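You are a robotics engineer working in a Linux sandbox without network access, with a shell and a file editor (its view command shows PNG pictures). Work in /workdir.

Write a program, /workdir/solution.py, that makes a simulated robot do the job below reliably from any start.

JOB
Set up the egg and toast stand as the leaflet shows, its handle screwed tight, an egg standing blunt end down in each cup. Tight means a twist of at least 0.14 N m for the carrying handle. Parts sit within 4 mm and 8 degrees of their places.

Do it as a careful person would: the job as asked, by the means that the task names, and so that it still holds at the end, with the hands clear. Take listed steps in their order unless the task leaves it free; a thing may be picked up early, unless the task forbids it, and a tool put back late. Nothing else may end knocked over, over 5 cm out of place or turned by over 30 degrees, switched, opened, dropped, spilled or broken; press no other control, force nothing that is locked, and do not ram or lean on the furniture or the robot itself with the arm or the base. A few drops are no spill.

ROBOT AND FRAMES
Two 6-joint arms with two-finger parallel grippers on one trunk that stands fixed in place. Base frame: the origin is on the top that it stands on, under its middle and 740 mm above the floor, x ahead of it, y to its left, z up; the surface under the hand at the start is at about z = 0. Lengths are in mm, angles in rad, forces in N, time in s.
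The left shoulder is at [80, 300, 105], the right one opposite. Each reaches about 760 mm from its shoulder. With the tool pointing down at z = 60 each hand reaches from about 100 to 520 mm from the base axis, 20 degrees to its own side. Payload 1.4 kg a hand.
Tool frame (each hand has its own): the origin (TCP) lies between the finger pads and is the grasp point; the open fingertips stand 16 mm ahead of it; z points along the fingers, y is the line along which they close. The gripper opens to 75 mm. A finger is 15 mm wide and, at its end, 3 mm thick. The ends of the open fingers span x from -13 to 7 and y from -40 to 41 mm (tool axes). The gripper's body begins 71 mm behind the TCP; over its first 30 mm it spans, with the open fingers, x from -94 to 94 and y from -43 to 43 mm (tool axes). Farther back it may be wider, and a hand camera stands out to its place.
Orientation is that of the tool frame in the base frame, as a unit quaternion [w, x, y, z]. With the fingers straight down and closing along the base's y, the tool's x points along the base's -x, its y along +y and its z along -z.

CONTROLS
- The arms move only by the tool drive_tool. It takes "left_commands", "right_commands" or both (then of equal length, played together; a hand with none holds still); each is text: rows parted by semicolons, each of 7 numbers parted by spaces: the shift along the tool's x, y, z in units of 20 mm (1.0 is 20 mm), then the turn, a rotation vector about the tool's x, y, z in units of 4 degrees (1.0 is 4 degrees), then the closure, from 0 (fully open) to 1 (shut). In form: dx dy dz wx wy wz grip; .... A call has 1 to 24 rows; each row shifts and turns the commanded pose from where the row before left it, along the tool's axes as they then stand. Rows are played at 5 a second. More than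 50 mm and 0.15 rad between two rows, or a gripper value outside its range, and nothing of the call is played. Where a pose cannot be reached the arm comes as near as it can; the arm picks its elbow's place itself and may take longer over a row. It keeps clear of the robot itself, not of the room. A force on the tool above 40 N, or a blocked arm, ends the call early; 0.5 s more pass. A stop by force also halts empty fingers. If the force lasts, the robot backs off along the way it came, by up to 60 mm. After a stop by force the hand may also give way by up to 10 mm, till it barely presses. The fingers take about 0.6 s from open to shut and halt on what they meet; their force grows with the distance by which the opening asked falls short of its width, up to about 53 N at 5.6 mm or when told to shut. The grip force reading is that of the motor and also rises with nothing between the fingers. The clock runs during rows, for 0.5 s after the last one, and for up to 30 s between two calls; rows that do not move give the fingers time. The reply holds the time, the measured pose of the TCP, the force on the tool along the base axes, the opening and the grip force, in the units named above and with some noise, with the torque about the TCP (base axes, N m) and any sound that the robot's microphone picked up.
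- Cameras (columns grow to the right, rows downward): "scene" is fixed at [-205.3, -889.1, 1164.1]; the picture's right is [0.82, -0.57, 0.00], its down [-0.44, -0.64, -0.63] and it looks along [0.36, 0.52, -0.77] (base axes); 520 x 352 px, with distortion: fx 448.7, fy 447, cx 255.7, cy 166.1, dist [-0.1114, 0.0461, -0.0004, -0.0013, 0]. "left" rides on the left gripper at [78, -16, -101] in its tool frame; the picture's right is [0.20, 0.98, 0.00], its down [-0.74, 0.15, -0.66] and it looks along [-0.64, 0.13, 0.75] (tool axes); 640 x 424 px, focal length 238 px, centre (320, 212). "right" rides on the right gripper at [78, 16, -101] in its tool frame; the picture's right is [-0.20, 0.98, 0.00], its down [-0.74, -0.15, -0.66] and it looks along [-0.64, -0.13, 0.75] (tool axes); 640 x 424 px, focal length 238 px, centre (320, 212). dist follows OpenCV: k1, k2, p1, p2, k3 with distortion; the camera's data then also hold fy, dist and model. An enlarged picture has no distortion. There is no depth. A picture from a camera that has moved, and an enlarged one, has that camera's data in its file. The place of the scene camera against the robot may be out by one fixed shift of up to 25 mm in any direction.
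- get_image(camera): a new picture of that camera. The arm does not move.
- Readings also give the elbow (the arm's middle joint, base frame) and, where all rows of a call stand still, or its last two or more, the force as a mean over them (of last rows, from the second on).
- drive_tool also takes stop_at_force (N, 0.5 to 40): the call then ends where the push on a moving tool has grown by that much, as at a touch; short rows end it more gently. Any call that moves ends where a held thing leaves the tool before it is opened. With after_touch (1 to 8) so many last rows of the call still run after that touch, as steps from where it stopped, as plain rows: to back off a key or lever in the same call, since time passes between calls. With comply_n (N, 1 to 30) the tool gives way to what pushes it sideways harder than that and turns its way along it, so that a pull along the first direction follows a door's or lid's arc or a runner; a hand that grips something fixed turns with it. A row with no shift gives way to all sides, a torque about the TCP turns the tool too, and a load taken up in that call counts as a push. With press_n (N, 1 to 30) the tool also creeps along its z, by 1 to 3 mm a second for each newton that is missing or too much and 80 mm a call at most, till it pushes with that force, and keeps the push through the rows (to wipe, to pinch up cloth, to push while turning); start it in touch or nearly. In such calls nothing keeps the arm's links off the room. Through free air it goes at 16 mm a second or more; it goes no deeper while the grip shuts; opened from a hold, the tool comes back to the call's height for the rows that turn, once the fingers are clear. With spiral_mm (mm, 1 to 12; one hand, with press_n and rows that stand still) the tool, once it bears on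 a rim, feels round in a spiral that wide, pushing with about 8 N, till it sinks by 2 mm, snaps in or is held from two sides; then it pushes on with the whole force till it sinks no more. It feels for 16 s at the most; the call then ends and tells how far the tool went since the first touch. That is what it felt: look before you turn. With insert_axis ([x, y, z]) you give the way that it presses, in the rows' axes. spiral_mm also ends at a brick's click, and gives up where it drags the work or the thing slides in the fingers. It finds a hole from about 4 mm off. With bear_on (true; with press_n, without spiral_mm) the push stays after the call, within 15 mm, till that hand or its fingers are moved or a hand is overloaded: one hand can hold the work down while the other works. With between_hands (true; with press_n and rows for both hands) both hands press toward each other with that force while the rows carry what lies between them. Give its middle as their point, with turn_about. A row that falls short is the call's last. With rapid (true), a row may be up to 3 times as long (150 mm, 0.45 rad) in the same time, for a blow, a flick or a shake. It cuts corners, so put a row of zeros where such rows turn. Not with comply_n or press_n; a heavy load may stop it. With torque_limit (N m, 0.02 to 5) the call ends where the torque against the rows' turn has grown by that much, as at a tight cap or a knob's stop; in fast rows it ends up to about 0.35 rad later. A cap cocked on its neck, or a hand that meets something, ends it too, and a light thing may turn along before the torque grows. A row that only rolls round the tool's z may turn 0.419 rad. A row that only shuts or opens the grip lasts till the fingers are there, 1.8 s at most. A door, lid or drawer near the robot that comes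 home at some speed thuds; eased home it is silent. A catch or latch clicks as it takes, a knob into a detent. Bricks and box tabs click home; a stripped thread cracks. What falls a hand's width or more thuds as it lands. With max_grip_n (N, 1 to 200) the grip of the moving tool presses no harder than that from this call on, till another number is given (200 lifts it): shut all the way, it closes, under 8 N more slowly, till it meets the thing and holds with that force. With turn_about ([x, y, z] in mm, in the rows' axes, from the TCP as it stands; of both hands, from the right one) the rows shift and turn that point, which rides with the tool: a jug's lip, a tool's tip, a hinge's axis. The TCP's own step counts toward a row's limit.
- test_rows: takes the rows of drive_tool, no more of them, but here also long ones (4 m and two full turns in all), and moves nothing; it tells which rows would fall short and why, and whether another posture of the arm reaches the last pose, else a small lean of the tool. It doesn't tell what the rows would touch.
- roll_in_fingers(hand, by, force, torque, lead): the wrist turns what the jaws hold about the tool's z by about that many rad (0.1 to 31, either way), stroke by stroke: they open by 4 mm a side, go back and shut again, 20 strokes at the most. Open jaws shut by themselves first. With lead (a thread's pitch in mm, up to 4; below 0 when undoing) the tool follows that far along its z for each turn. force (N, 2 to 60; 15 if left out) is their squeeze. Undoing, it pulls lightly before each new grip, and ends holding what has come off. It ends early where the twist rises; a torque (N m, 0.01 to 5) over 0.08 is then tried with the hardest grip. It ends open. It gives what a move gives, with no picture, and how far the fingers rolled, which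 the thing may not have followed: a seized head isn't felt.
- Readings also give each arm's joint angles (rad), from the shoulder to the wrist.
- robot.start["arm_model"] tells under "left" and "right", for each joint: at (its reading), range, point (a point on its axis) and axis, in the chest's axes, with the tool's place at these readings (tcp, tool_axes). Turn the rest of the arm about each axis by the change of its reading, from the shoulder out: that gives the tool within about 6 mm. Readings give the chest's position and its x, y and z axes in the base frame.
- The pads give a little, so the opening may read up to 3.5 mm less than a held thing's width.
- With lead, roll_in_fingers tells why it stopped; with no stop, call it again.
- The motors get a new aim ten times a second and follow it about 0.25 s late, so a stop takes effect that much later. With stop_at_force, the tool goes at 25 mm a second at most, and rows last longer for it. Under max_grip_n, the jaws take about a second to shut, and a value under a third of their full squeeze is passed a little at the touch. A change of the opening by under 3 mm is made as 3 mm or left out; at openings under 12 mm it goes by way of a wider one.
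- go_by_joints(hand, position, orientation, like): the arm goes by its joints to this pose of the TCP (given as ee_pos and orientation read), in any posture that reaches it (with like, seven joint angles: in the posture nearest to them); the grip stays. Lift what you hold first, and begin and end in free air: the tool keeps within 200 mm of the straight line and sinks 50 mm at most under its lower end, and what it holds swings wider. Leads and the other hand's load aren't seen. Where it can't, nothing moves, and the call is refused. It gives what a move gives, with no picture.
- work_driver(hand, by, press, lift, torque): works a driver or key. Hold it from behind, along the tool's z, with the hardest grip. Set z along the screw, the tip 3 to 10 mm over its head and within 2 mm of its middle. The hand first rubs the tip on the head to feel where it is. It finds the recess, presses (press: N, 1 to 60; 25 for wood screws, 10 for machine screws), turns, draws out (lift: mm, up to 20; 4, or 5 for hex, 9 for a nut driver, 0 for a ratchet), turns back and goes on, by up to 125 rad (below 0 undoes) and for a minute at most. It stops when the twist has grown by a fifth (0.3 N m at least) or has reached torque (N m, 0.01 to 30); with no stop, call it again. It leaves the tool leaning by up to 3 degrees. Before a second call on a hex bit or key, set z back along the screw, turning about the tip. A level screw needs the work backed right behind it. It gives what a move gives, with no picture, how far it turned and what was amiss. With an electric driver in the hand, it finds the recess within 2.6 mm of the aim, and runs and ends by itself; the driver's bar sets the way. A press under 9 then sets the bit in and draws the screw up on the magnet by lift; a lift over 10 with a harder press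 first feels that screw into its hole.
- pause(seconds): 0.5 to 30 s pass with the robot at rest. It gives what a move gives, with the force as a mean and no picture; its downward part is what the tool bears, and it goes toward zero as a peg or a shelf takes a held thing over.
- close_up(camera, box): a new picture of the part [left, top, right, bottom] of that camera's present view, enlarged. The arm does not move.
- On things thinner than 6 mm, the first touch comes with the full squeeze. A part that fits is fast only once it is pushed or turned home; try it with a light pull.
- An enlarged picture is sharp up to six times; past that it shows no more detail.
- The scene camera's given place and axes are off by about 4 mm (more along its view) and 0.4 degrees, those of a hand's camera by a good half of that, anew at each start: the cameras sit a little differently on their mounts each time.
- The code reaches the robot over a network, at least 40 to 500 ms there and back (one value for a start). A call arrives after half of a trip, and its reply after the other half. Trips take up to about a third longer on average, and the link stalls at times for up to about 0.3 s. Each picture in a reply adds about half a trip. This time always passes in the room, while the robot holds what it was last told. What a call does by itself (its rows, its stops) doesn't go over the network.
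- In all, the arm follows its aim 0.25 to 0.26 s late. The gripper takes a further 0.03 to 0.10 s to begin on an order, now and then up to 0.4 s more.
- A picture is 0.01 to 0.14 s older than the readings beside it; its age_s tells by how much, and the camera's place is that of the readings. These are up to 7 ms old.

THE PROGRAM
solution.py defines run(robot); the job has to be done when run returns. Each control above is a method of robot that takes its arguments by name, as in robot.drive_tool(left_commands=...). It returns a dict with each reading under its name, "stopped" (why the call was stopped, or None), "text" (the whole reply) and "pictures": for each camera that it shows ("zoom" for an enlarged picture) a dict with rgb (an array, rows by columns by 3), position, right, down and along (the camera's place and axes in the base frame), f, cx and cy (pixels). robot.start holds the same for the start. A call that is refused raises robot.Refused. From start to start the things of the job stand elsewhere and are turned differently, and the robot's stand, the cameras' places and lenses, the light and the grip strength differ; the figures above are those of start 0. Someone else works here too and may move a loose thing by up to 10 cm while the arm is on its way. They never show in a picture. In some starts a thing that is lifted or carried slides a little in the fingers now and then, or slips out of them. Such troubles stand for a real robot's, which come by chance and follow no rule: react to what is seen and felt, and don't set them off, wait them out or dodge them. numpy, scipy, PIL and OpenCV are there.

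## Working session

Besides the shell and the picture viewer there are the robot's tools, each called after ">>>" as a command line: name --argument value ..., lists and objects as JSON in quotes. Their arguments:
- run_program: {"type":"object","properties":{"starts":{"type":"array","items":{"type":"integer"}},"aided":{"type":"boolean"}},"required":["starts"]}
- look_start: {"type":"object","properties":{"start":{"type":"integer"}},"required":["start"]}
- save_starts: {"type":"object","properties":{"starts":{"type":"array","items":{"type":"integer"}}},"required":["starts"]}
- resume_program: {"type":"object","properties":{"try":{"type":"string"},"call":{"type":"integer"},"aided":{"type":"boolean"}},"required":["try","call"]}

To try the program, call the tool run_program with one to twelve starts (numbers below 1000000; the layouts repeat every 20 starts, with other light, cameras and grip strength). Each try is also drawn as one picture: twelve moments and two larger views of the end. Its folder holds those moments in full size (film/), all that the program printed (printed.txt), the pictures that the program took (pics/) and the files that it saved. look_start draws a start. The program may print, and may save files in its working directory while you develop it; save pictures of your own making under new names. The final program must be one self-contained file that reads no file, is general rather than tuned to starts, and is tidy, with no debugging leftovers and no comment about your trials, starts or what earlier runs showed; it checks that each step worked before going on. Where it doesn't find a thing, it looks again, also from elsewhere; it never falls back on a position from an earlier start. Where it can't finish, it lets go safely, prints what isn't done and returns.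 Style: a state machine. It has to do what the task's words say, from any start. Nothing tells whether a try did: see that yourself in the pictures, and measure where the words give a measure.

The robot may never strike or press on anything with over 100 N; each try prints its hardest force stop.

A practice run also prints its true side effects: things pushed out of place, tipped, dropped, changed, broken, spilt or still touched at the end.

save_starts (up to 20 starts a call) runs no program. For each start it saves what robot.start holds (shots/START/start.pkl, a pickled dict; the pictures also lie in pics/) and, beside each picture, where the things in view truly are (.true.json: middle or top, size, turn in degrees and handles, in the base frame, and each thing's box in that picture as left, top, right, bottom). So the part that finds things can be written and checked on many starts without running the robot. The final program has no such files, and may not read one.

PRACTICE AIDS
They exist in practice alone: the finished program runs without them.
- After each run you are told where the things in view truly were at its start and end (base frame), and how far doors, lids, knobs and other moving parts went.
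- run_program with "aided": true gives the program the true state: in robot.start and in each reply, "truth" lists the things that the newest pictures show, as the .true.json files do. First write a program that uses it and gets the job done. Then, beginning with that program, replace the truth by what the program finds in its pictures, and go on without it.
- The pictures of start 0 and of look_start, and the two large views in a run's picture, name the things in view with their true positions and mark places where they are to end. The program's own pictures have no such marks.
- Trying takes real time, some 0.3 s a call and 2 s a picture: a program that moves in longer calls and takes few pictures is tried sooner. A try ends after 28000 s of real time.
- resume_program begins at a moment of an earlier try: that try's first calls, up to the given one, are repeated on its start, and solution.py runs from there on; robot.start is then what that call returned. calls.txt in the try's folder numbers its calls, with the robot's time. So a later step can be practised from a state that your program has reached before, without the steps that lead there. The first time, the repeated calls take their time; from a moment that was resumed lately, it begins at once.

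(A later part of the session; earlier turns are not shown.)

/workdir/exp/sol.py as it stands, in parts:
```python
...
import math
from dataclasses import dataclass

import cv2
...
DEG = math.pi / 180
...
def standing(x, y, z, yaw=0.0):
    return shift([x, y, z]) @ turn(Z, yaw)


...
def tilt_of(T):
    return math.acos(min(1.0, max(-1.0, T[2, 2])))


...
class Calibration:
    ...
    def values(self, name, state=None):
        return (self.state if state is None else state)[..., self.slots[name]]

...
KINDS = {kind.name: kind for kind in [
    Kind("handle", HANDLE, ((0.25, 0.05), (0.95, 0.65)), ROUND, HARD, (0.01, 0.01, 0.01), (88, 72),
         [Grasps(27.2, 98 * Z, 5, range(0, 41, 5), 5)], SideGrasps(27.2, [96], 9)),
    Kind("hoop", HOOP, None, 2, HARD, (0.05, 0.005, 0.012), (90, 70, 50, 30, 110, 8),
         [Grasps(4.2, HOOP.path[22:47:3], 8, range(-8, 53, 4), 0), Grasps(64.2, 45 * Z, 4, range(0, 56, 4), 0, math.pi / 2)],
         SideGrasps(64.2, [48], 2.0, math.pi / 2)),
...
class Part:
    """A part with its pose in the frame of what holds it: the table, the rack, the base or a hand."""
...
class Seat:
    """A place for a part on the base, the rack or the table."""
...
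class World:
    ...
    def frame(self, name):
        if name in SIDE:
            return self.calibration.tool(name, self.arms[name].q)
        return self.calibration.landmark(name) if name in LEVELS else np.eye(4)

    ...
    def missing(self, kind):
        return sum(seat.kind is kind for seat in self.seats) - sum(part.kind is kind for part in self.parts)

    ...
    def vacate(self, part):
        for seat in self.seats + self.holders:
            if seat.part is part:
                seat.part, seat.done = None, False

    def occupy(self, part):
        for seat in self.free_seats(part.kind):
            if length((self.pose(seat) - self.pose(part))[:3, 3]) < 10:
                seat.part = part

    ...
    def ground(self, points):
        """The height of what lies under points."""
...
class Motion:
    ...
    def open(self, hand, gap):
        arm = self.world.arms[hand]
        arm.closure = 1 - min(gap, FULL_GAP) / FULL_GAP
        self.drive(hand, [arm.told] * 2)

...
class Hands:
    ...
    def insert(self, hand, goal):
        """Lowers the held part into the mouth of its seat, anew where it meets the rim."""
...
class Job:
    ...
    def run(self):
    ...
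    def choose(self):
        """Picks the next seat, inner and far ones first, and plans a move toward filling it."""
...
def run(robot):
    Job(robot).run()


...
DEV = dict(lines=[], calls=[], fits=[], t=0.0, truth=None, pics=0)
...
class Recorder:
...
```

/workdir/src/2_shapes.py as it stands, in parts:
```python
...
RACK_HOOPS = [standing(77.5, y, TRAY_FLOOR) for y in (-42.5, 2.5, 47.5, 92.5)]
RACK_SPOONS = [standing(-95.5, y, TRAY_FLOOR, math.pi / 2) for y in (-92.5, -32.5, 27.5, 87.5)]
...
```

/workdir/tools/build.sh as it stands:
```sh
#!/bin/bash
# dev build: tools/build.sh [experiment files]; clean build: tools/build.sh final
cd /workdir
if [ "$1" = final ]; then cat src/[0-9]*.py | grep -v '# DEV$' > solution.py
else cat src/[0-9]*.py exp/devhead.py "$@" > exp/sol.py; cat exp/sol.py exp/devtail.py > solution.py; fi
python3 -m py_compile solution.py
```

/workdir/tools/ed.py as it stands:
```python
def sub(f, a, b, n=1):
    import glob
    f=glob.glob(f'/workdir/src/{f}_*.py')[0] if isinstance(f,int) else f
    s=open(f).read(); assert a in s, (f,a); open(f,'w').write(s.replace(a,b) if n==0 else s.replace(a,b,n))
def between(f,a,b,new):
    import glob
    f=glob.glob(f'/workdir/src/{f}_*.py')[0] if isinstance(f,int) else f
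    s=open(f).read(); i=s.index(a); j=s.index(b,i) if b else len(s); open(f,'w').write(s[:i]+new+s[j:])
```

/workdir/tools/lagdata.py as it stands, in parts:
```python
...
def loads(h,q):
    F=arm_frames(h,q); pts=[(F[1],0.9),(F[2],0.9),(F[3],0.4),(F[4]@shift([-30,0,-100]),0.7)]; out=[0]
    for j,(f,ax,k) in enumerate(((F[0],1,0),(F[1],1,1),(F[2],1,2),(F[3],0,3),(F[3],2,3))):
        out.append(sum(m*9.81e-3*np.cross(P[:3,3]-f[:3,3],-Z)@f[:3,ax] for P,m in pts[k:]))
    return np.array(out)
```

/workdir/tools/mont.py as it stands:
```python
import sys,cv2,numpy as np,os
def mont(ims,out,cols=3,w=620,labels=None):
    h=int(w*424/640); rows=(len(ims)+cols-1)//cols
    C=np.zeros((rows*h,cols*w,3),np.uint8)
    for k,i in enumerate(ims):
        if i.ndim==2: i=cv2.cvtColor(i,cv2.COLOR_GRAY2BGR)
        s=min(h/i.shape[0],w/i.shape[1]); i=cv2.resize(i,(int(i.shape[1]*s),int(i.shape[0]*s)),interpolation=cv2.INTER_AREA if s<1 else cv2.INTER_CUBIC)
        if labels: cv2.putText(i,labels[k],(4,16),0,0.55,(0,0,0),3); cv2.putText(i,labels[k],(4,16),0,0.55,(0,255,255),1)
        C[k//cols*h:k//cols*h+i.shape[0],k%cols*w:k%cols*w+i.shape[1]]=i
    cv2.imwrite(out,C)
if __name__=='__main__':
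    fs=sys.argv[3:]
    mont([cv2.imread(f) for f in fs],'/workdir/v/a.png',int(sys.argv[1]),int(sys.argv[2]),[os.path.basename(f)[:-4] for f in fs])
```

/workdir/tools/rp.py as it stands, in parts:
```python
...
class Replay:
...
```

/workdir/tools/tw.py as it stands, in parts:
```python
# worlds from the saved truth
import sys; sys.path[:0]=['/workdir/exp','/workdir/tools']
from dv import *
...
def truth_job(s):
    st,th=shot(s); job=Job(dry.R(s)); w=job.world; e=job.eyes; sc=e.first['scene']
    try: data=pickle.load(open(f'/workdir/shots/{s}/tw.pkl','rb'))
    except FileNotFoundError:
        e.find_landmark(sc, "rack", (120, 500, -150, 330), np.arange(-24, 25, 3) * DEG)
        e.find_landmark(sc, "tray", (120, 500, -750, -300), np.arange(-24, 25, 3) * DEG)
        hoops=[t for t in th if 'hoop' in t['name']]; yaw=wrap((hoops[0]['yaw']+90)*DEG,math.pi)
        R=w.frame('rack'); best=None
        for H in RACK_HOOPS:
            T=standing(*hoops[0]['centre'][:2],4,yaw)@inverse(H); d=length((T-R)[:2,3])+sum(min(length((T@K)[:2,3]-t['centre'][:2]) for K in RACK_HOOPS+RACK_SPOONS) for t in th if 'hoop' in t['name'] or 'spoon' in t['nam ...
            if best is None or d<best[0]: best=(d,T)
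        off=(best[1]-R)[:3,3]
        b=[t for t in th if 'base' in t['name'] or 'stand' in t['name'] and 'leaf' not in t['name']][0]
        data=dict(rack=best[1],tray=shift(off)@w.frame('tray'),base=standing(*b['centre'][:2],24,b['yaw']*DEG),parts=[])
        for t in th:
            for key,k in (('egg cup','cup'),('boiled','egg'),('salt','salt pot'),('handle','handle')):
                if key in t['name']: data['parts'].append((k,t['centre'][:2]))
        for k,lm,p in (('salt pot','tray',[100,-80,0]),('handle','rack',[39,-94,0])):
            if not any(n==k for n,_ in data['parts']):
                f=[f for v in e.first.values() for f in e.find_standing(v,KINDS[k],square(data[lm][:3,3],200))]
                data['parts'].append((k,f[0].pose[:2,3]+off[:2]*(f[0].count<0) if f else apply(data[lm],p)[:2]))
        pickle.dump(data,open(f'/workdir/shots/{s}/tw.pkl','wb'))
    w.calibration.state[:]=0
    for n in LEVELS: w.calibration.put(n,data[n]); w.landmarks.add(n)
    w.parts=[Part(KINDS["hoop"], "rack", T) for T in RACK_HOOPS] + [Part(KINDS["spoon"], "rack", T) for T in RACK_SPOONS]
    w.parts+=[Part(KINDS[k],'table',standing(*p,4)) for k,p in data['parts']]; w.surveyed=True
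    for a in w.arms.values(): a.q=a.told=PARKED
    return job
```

```bash
cd /workdir && cat > tools/lint.py <<'E'
# undefined globals, unknown attributes, unused definitions in the clean build
import ast,glob,builtins,symtable,re,collections
src=''.join(l for f in sorted(glob.glob('/workdir/src/[0-9]*.py')) for l in open(f) if not l.rstrip().endswith('# DEV'))
top=symtable.symtable(src,'s','exec'); defined={s.get_name() for s in top.get_symbols() if s.is_assigned() or s.is_imported()}
def walk(t):
    for s in t.get_symbols():
        if s.is_global() and s.is_referenced() and s.get_name() not in defined and not hasattr(builtins,s.get_name()): print('undefined',s.get_name(),'in',t.get_name())
    for c in t.get_children(): walk(c)
walk(top)
tree=ast.parse(src); loads=collections.Counter(); stores=set()
for n in ast.walk(tree):
    if isinstance(n,ast.Name) and isinstance(n.ctx,ast.Load): loads[n.id]+=1
    if isinstance(n,ast.Attribute):
        if isinstance(n.ctx,ast.Load): loads[n.attr]+=1
        else: stores.add(n.attr)
    if isinstance(n,(ast.FunctionDef,ast.ClassDef)): stores.add(n.name)
    if isinstance(n,ast.AnnAssign): stores.add(n.target.id)
print('unused:',sorted(x for x in defined|stores if not loads[x] and not x.startswith('__')))
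for f in ast.walk(tree):
    if isinstance(f,ast.FunctionDef):
        names=[n for n in ast.walk(f) if isinstance(n,ast.Name)]; used={n.id for n in names if isinstance(n.ctx,ast.Load)}
        u=({n.id for n in names}|{a.arg for a in f.args.args})-used-{'_','self'}
        if u: print('unused local',f.name,u)
own={'self','world','motion','eyes','hands','search','calibration','arm','part','seat','plan','kind','goal','fit','view','shape','obstacles','family','outline'}
for n in ast.walk(tree):
    if isinstance(n,ast.Attribute) and n.attr not in stores:
        b=n.value.id if isinstance(n.value,ast.Name) else n.value.attr if isinstance(n.value,ast.Attribute) else ''
        if b in own: print('attr?',b,n.attr,n.lineno)
print(len(src.split('\n')),'lines; longest',max(map(len,src.split('\n'))))
E
python3 - <<'E'
import sys; sys.path.insert(0,'/workdir/tools')
from ed import *
sub(1,"from dataclasses import dataclass\n","from dataclasses import dataclass, replace\n")
sub('/workdir/tools/tw.py','''    w.parts=[Part(KINDS["hoop"], "rack", T) for T in RACK_HOOPS] + [Part(KINDS["spoon"], "rack", T) for T in RACK_SPOONS]
    w.parts+=[Part(KINDS[k],'table',standing(*p,4)) for k,p in data['parts']]; w.surveyed=True
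''','''    for seat in w.holders: seat.part=Part(seat.kind,seat.frame,seat.pose)
    w.parts=[seat.part for seat in w.holders]
    w.parts+=[Part(KINDS[k],'table',standing(*p,float(w.ground(np.r_[p,0])))) for k,p in data['parts']]; w.surveyed=True
    w.holders += [Seat(egg.kind, "table", egg.pose, 4, part=egg) for egg in w.parts if egg.kind.name == "egg"]
''')
E
cat > tools/planall.py <<'E'
import sys; sys.path[:0]=['/workdir/tools']
from tw import *
def fmt(pl,seat): return '%s%s%d%s:%.0f'%(pl.hand[0].upper(),'w' if pl.width>60 else '',round(180-tilt_of(pl.grasp)/DEG),'' if pl.seat is seat else '*'+pl.seat.frame[0]+('_' if tilt_of(pl.seat.pose)>.3 else ''),pl.cost)
def plan_all(job,until=None):
    w=job.world; out={}; w.given_up=list(KINDS); job.tight=True; worst=0
    while True:
        t=time.process_time(); st=job.choose(); worst=max(worst,time.process_time()-t)
        if st==job.inspect: break
        seat=job.wanted
        if until and until(seat): break
        o=out.setdefault(seat.kind.name,[])
        if st!=job.fetch:
            if not seat.done: o.append('XX')
            continue
        pl=job.plan; p=pl.part; o.append(fmt(pl,seat))
        w.vacate(p); p.frame,p.pose=pl.seat.frame,pl.seat.pose; w.occupy(p); seat.done=seat.part is p
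    return ' | '.join(' '.join(o) if k not in('cup','egg') or len(o)>4 else max(o,key=lambda x:99 if x=='XX' else float(x.split(':')[1])) for k,o in out.items())+' worst %.1fs'%worst
if __name__=='__main__':
  for s in map(int,sys.argv[1:]) if sys.argv[1:] else range(20):
    job=truth_job(s); t=time.time(); print(s,[job.world.missing(k) for k in KINDS.values() if job.world.missing(k)] or '',plan_all(job),'%.0fs'%(time.time()-t),flush=True)
E
tools/build.sh && python3 tools/lint.py && export OMP_NUM_THREADS=1 OPENBLAS_NUM_THREADS=1 && (python3 tools/planall.py 0 1 2 3 4 5 6 7 8 9 > /tmp/a.txt 2>&1 & python3 tools/planall.py 10 11 12 13 14 15 16 17 18 19 > /tmp/b.txt 2>&1; wait; cat /tmp/a.txt /tmp/b.txt)
```

```text
unused: ['force']
unused local contact {'tilt'}
attr? outline mean 225
2176 lines; longest 133
0  R20:2 | Rw36*b:5 R8:5 Rw48:5 L52:11 Rw48:7 | R10:6 | R8:2 | R8:8 | R5:3 R15:2 R25:3 R35:4 worst 1.8s 8s
1  R5:1 | R8*b:3 R8:5 R12*b:3 R8:5 R20:5 R28:6 | R10:6 | R8:5 | R0:7 | R5:2 R15:2 R15:2 R10:2 worst 1.6s 8s
2  R10:2 | R8:9 Rw48:5 L32:6 L28:6 | R0:4 | R8:2 | R0:7 | R5:2 R15:2 R20:2 R30:4 worst 2.5s 8s
3 [1] R10:1 | R16*b:4 R8:5 Rw48:5 R32:6 R44:8 | R40:7 | XX | R0:8 | R0:2 R15:2 R10:2 R15:2 worst 2.0s 5s
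4 [1] R20:2 | L24*b:5 R8:5 Rw48:5 L32:7 L24:6 | R10:5 | XX | R8:8 | R15:3 R15:3 R20:3 R35:3 worst 2.1s 6s
5  R25:3 | Rw32:10 Lw48:6 R48:8 Lw44:7 | R40:4 | R8:2 | R8:8 | R15:4 R10:5 R20:4 L35:4 worst 1.0s 5s
6  R30:3 | Lw52:7 Rw48:5 L24:5 L28:6 | R0:4 | R8:3 | R8:8 | R15:3 L30:4 R20:4 R35:3 worst 1.8s 6s
7  R15:2 | Rw32*b:4 R8:5 Rw48:5 R44:9 Rw48:7 | R0:5 | R24:3 | R8:8 | R15:2 R15:3 R15:2 R25:3 worst 1.4s 6s
8  R20:2 | Rw36*b:5 R8:5 Rw48:5 L12*r:3 R32:7 Rw52:7 | R0:5 | R24:3 | R8:8 | R15:3 R15:3 R25:3 R35:4 worst 1.4s 7s
9  R5:1 | R0:5 R8:6 R4:3 R12:4 | R10:6 | R8:2 | R0:7 | R10:2 R10:2 R5:2 R10:3 worst 1.1s 4s
10  R20:2 | Rw32*b:4 R8:5 Rw48:5 L32:7 L32:6 | R0:5 | R0:2 | R8:8 | R5:2 R15:2 R20:2 R35:4 worst 1.7s 8s
11  R10:1 | R8:7 Rw48:5 R20:5 Rw44:6 | R10:4 | R0:3 | R0:7 | R15:2 R15:3 R15:2 R20:3 worst 2.5s 8s
12  R10:2 | R20*b:4 R8:5 Rw48:5 R36:8 Rw44:7 | R0:4 | R24:3 | R8:8 | R5:2 R15:2 R15:2 R25:3 worst 2.2s 8s
13  R10:2 | R24*b:4 R8:5 Rw48:5 R48:9 Rw44:7 | R0:5 | R24:3 | R8:8 | R10:2 R15:3 R15:2 R25:4 worst 1.5s 6s
14 [1] R10:1 | Lw48:6 Rw44:5 R20:5 R32:6 | R40:5 | XX | R0:7 | R10:2 R10:2 R15:3 R20:3 worst 0.9s 3s
15  R20:2 | Rw36*b:4 R8:5 Rw48:5 L28:6 L28:6 | R10:5 | R0:2 | R8:8 | R5:3 R15:2 R25:3 R35:4 worst 1.7s 6s
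16  R15:2 | R24*b:4 R8:5 Rw48:5 L32:6 L24:5 | R10:4 | R24:3 | R8:8 | R10:2 R15:3 R15:3 R30:4 worst 2.0s 7s
17  R15:2 | Lw48:6 Rw40:6 Lw44:8 Rw40:7 | R40:5 | R0:3 | R8:8 | R15:3 R10:4 L35:4 R25:3 worst 1.0s 4s
18  R15:2 | R8:10 Rw48:5 L48:9 L28:6 | R0:4 | R8:2 | R8:8 | R15:2 R15:2 R20:4 R35:4 worst 1.6s 6s
19  R15:2 | Lw48:6 Rw40:6 R36:7 Rw40:9 | R10:4 | R8:2 | R0:7 | R5:3 R10:3 R15:3 R30:4 worst 1.1s 4s
```

```bash
cd /workdir && cat > /tmp/r.py <<'E'
import sys; sys.path[:0]=['/workdir/tools','/workdir/exp']
import rp, sol
r=rp.Replay('18:20')
try: sol.run(sol.Recorder(r))
except rp.End: pass
print('\n'.join(l[:150] for l in sol.DEV['lines'][-8:]))
E
python3 /tmp/r.py 2>&1 | tail -15
```

```text
diverged at 24 drive_tool get_image
16 39s PLAN handle right 27.20 20 [-1.2 -1.2 102.7] to base [0.00 0.00] 0 False 2.31
16 39s == fetch
18 43s sight rack right [2.5 3.9 3.5] [7.6 -6.6 -4.0] 0.96 74 #24
18 43s refit handle table [0.08 -2.63 0.67] [2.44 1.62 0.08] [0.89] [131] sd [0.25 0.20 0.48] #25
20 45s sight rack right [1.63 0.41 2.06] [3.2 -0.7 -6.5] 0.99 72 #26
20 45s refit handle table [0.26 -0.43 -0.47] [4.6 1.0 -0.4] [0.83] [136] sd [0.20 0.17 0.29] #27
22 47s gripped handle 26.90 [0.92 0.68 -1.23]
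23 49s == place
```

>>> run_program --starts '[33,41]'

```text
start 33: the program ran to its end; ended at 2251 s after 1204 calls; force stops 2, the hardest at 43 N; side effects: none; picture: runs/019_start33/film.png
truly, at the start (base frame, mm): cruet base middle [332.0, -233.0, 17.0], turned -14.0 degrees; toast hoop middle [424.0, 168.0, 47.0], turned -94.0 degrees; egg cup middle [265.0, -445.0, 25.0], turned -90.0 degrees; boiled egg middle [455.0, -447.0, 31.0], turned -90.0 degrees; egg spoon middle [252.0, 176.0, 57.0], turned -94.0 degrees; toast hoop middle [421.0, 123.0, 47.0], turned -94.0 degrees; egg cup middle [265.0, -528.0, 25.0], turned -90.0 degrees; boiled egg middle [377.0, -447.0, 31.0], turned -90.0 degrees; egg spoon middle [247.0, 116.0, 57.0], turned -94.0 degrees; toast hoop middle [418.0, 78.0, 47.0], turned -94.0 degrees; egg cup middle [257.0, -651.0, 25.0], turned 153.0 degrees; boiled egg middle [455.0, -527.0, 31.0], turned -90.0 degrees; egg spoon middle [243.0, 56.0, 57.0], turned -94.0 degrees; toast hoop middle [414.0, 33.0, 47.0], turned -94.0 degrees; egg cup middle [383.0, -600.0, 25.0], turned 49.0 degrees; boiled egg middle [377.0, -527.0, 31.0], turned -90.0 degrees
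truly, at the end (base frame, mm): cruet base middle [333.0, -233.0, 17.0], turned -14.0 degrees; toast hoop middle [152.0, -537.0, 3.0], turned 139.0 degrees; egg cup middle [432.0, -216.0, 29.0], turned -58.0 degrees; boiled egg middle [252.0, -172.0, 63.0], turned -118.0 degrees; egg spoon middle [283.0, -281.0, 61.0], turned 166.0 degrees; toast hoop middle [84.0, -572.0, 6.0], turned 3.0 degrees; egg cup middle [413.0, -294.0, 29.0], turned -28.0 degrees; boiled egg middle [414.0, -294.0, 64.0], turned -60.0 degrees; egg spoon middle [310.0, -167.0, 61.0], turned 168.0 degrees; toast hoop middle [126.0, -568.0, 5.0], turned -175.0 degrees; egg cup middle [252.0, -172.0, 29.0], turned -98.0 degrees; boiled egg middle [233.0, -250.0, 63.0], turned 17.0 degrees; egg spoon middle [356.0, -299.0, 61.0], turned 166.0 degrees; toast hoop middle [313.0, -213.0, 64.0], turned -12.0 degrees; egg cup middle [232.0, -249.0, 29.0], turned 66.0 degrees; boiled egg middle [432.0, -216.0, 64.0], turned -104.0 degrees
Setback: the hoop or a part near it is not where it was
Setback: the hoop or a part near it is not where it was
Setback: the hoop or a part near it is not where it was
Setback: the hoop does not go in
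Setback: the right arm does not reach
Setback: the hoop does not go in
Setback: the hoop cannot be seated as it is held
Setback: the right arm was stopped: stopped in row 5 (right hand): the force on the tool passed its limit at 43 N (the readings are from after the stop); the commanded pose is now the measured one
Setback: the hoop cannot be seated as it is held
Setback: the hoop or a part near it is not where it was
Setback: the hoop is not in the fingers as it should be
Setback: the hoop is not in the fingers as it should be
Setback: the hoop or a part near it is not where it was
Setback: the right arm was stopped: stopped in row 12 (right hand): the force on the tool passed its limit at 43 N (the readings are from after the stop); the commanded pose is now the measured one
Setback: the hoop cannot be seated as it is held
A hoop is nowhere to be seen.
Setback: the hoop is not in the fingers as it should be
Setback: the hoop is not in the fingers as it should be
Setback: the hoop is not in the fingers as it should be
Not done: hoop, hoop, hoop, hoop.

start 41: the program ran to its end; ended at 1174 s after 785 calls; force stops 0; side effects: none; picture: runs/019_start41/film.png
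truly, at the start (base frame, mm): cruet base middle [264.0, -287.0, 17.0], turned 176.0 degrees; toast hoop middle [385.0, 98.0, 47.0], turned -90.0 degrees; egg cup middle [223.0, -497.0, 25.0], turned -90.0 degrees; boiled egg middle [413.0, -500.0, 31.0], turned -90.0 degrees; egg spoon middle [212.0, 93.0, 57.0], turned -90.0 degrees; toast hoop middle [386.0, 53.0, 47.0], turned -90.0 degrees; egg cup middle [223.0, -580.0, 25.0], turned -90.0 degrees; boiled egg middle [335.0, -500.0, 31.0], turned -90.0 degrees; egg spoon middle [213.0, 33.0, 57.0], turned -90.0 degrees; toast hoop middle [386.0, 8.0, 47.0], turned -90.0 degrees; egg cup middle [53.0, -645.0, 21.0], turned 142.0 degrees; boiled egg middle [413.0, -580.0, 31.0], turned -90.0 degrees; toast hoop middle [386.0, -37.0, 47.0], turned -90.0 degrees; egg cup middle [303.0, -649.0, 25.0], turned 14.0 degrees; boiled egg middle [335.0, -580.0, 31.0], turned -90.0 degrees; salt pot middle [361.0, -644.0, 33.0], turned -19.0 degrees
truly, at the end (base frame, mm): cruet base middle [264.0, -287.0, 17.0], turned 176.0 degrees; toast hoop middle [215.0, -284.0, 51.0], turned -4.0 degrees; egg cup middle [359.0, -254.0, 29.0], turned -34.0 degrees; boiled egg middle [173.0, -241.0, 63.0], turned 114.0 degrees; egg spoon middle [222.0, -343.0, 61.0], turned 176.0 degrees; toast hoop middle [309.0, -290.0, 51.0], turned -4.0 degrees; egg cup middle [354.0, -334.0, 29.0], turned -20.0 degrees; boiled egg middle [359.0, -254.0, 63.0], turned -65.0 degrees; egg spoon middle [231.0, -225.0, 61.0], turned 177.0 degrees; toast hoop middle [242.0, -285.0, 51.0], turned -4.0 degrees; egg cup middle [174.0, -241.0, 29.0], turned -12.0 degrees; boiled egg middle [168.0, -320.0, 64.0], turned -23.0 degrees; egg spoon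 middle [297.0, -348.0, 61.0], turned 177.0 degrees; toast hoop middle [288.0, -288.0, 51.0], turned -4.0 degrees; egg cup middle [168.0, -320.0, 29.0], turned 29.0 degrees; boiled egg middle [353.0, -333.0, 64.0], turned 26.0 degrees
Setback: the hoop or a part near it is not where it was
Setback: the hoop or a part near it is not where it was
Setback: the salt pot or a part near it is not where it was
The stand is set up.
```

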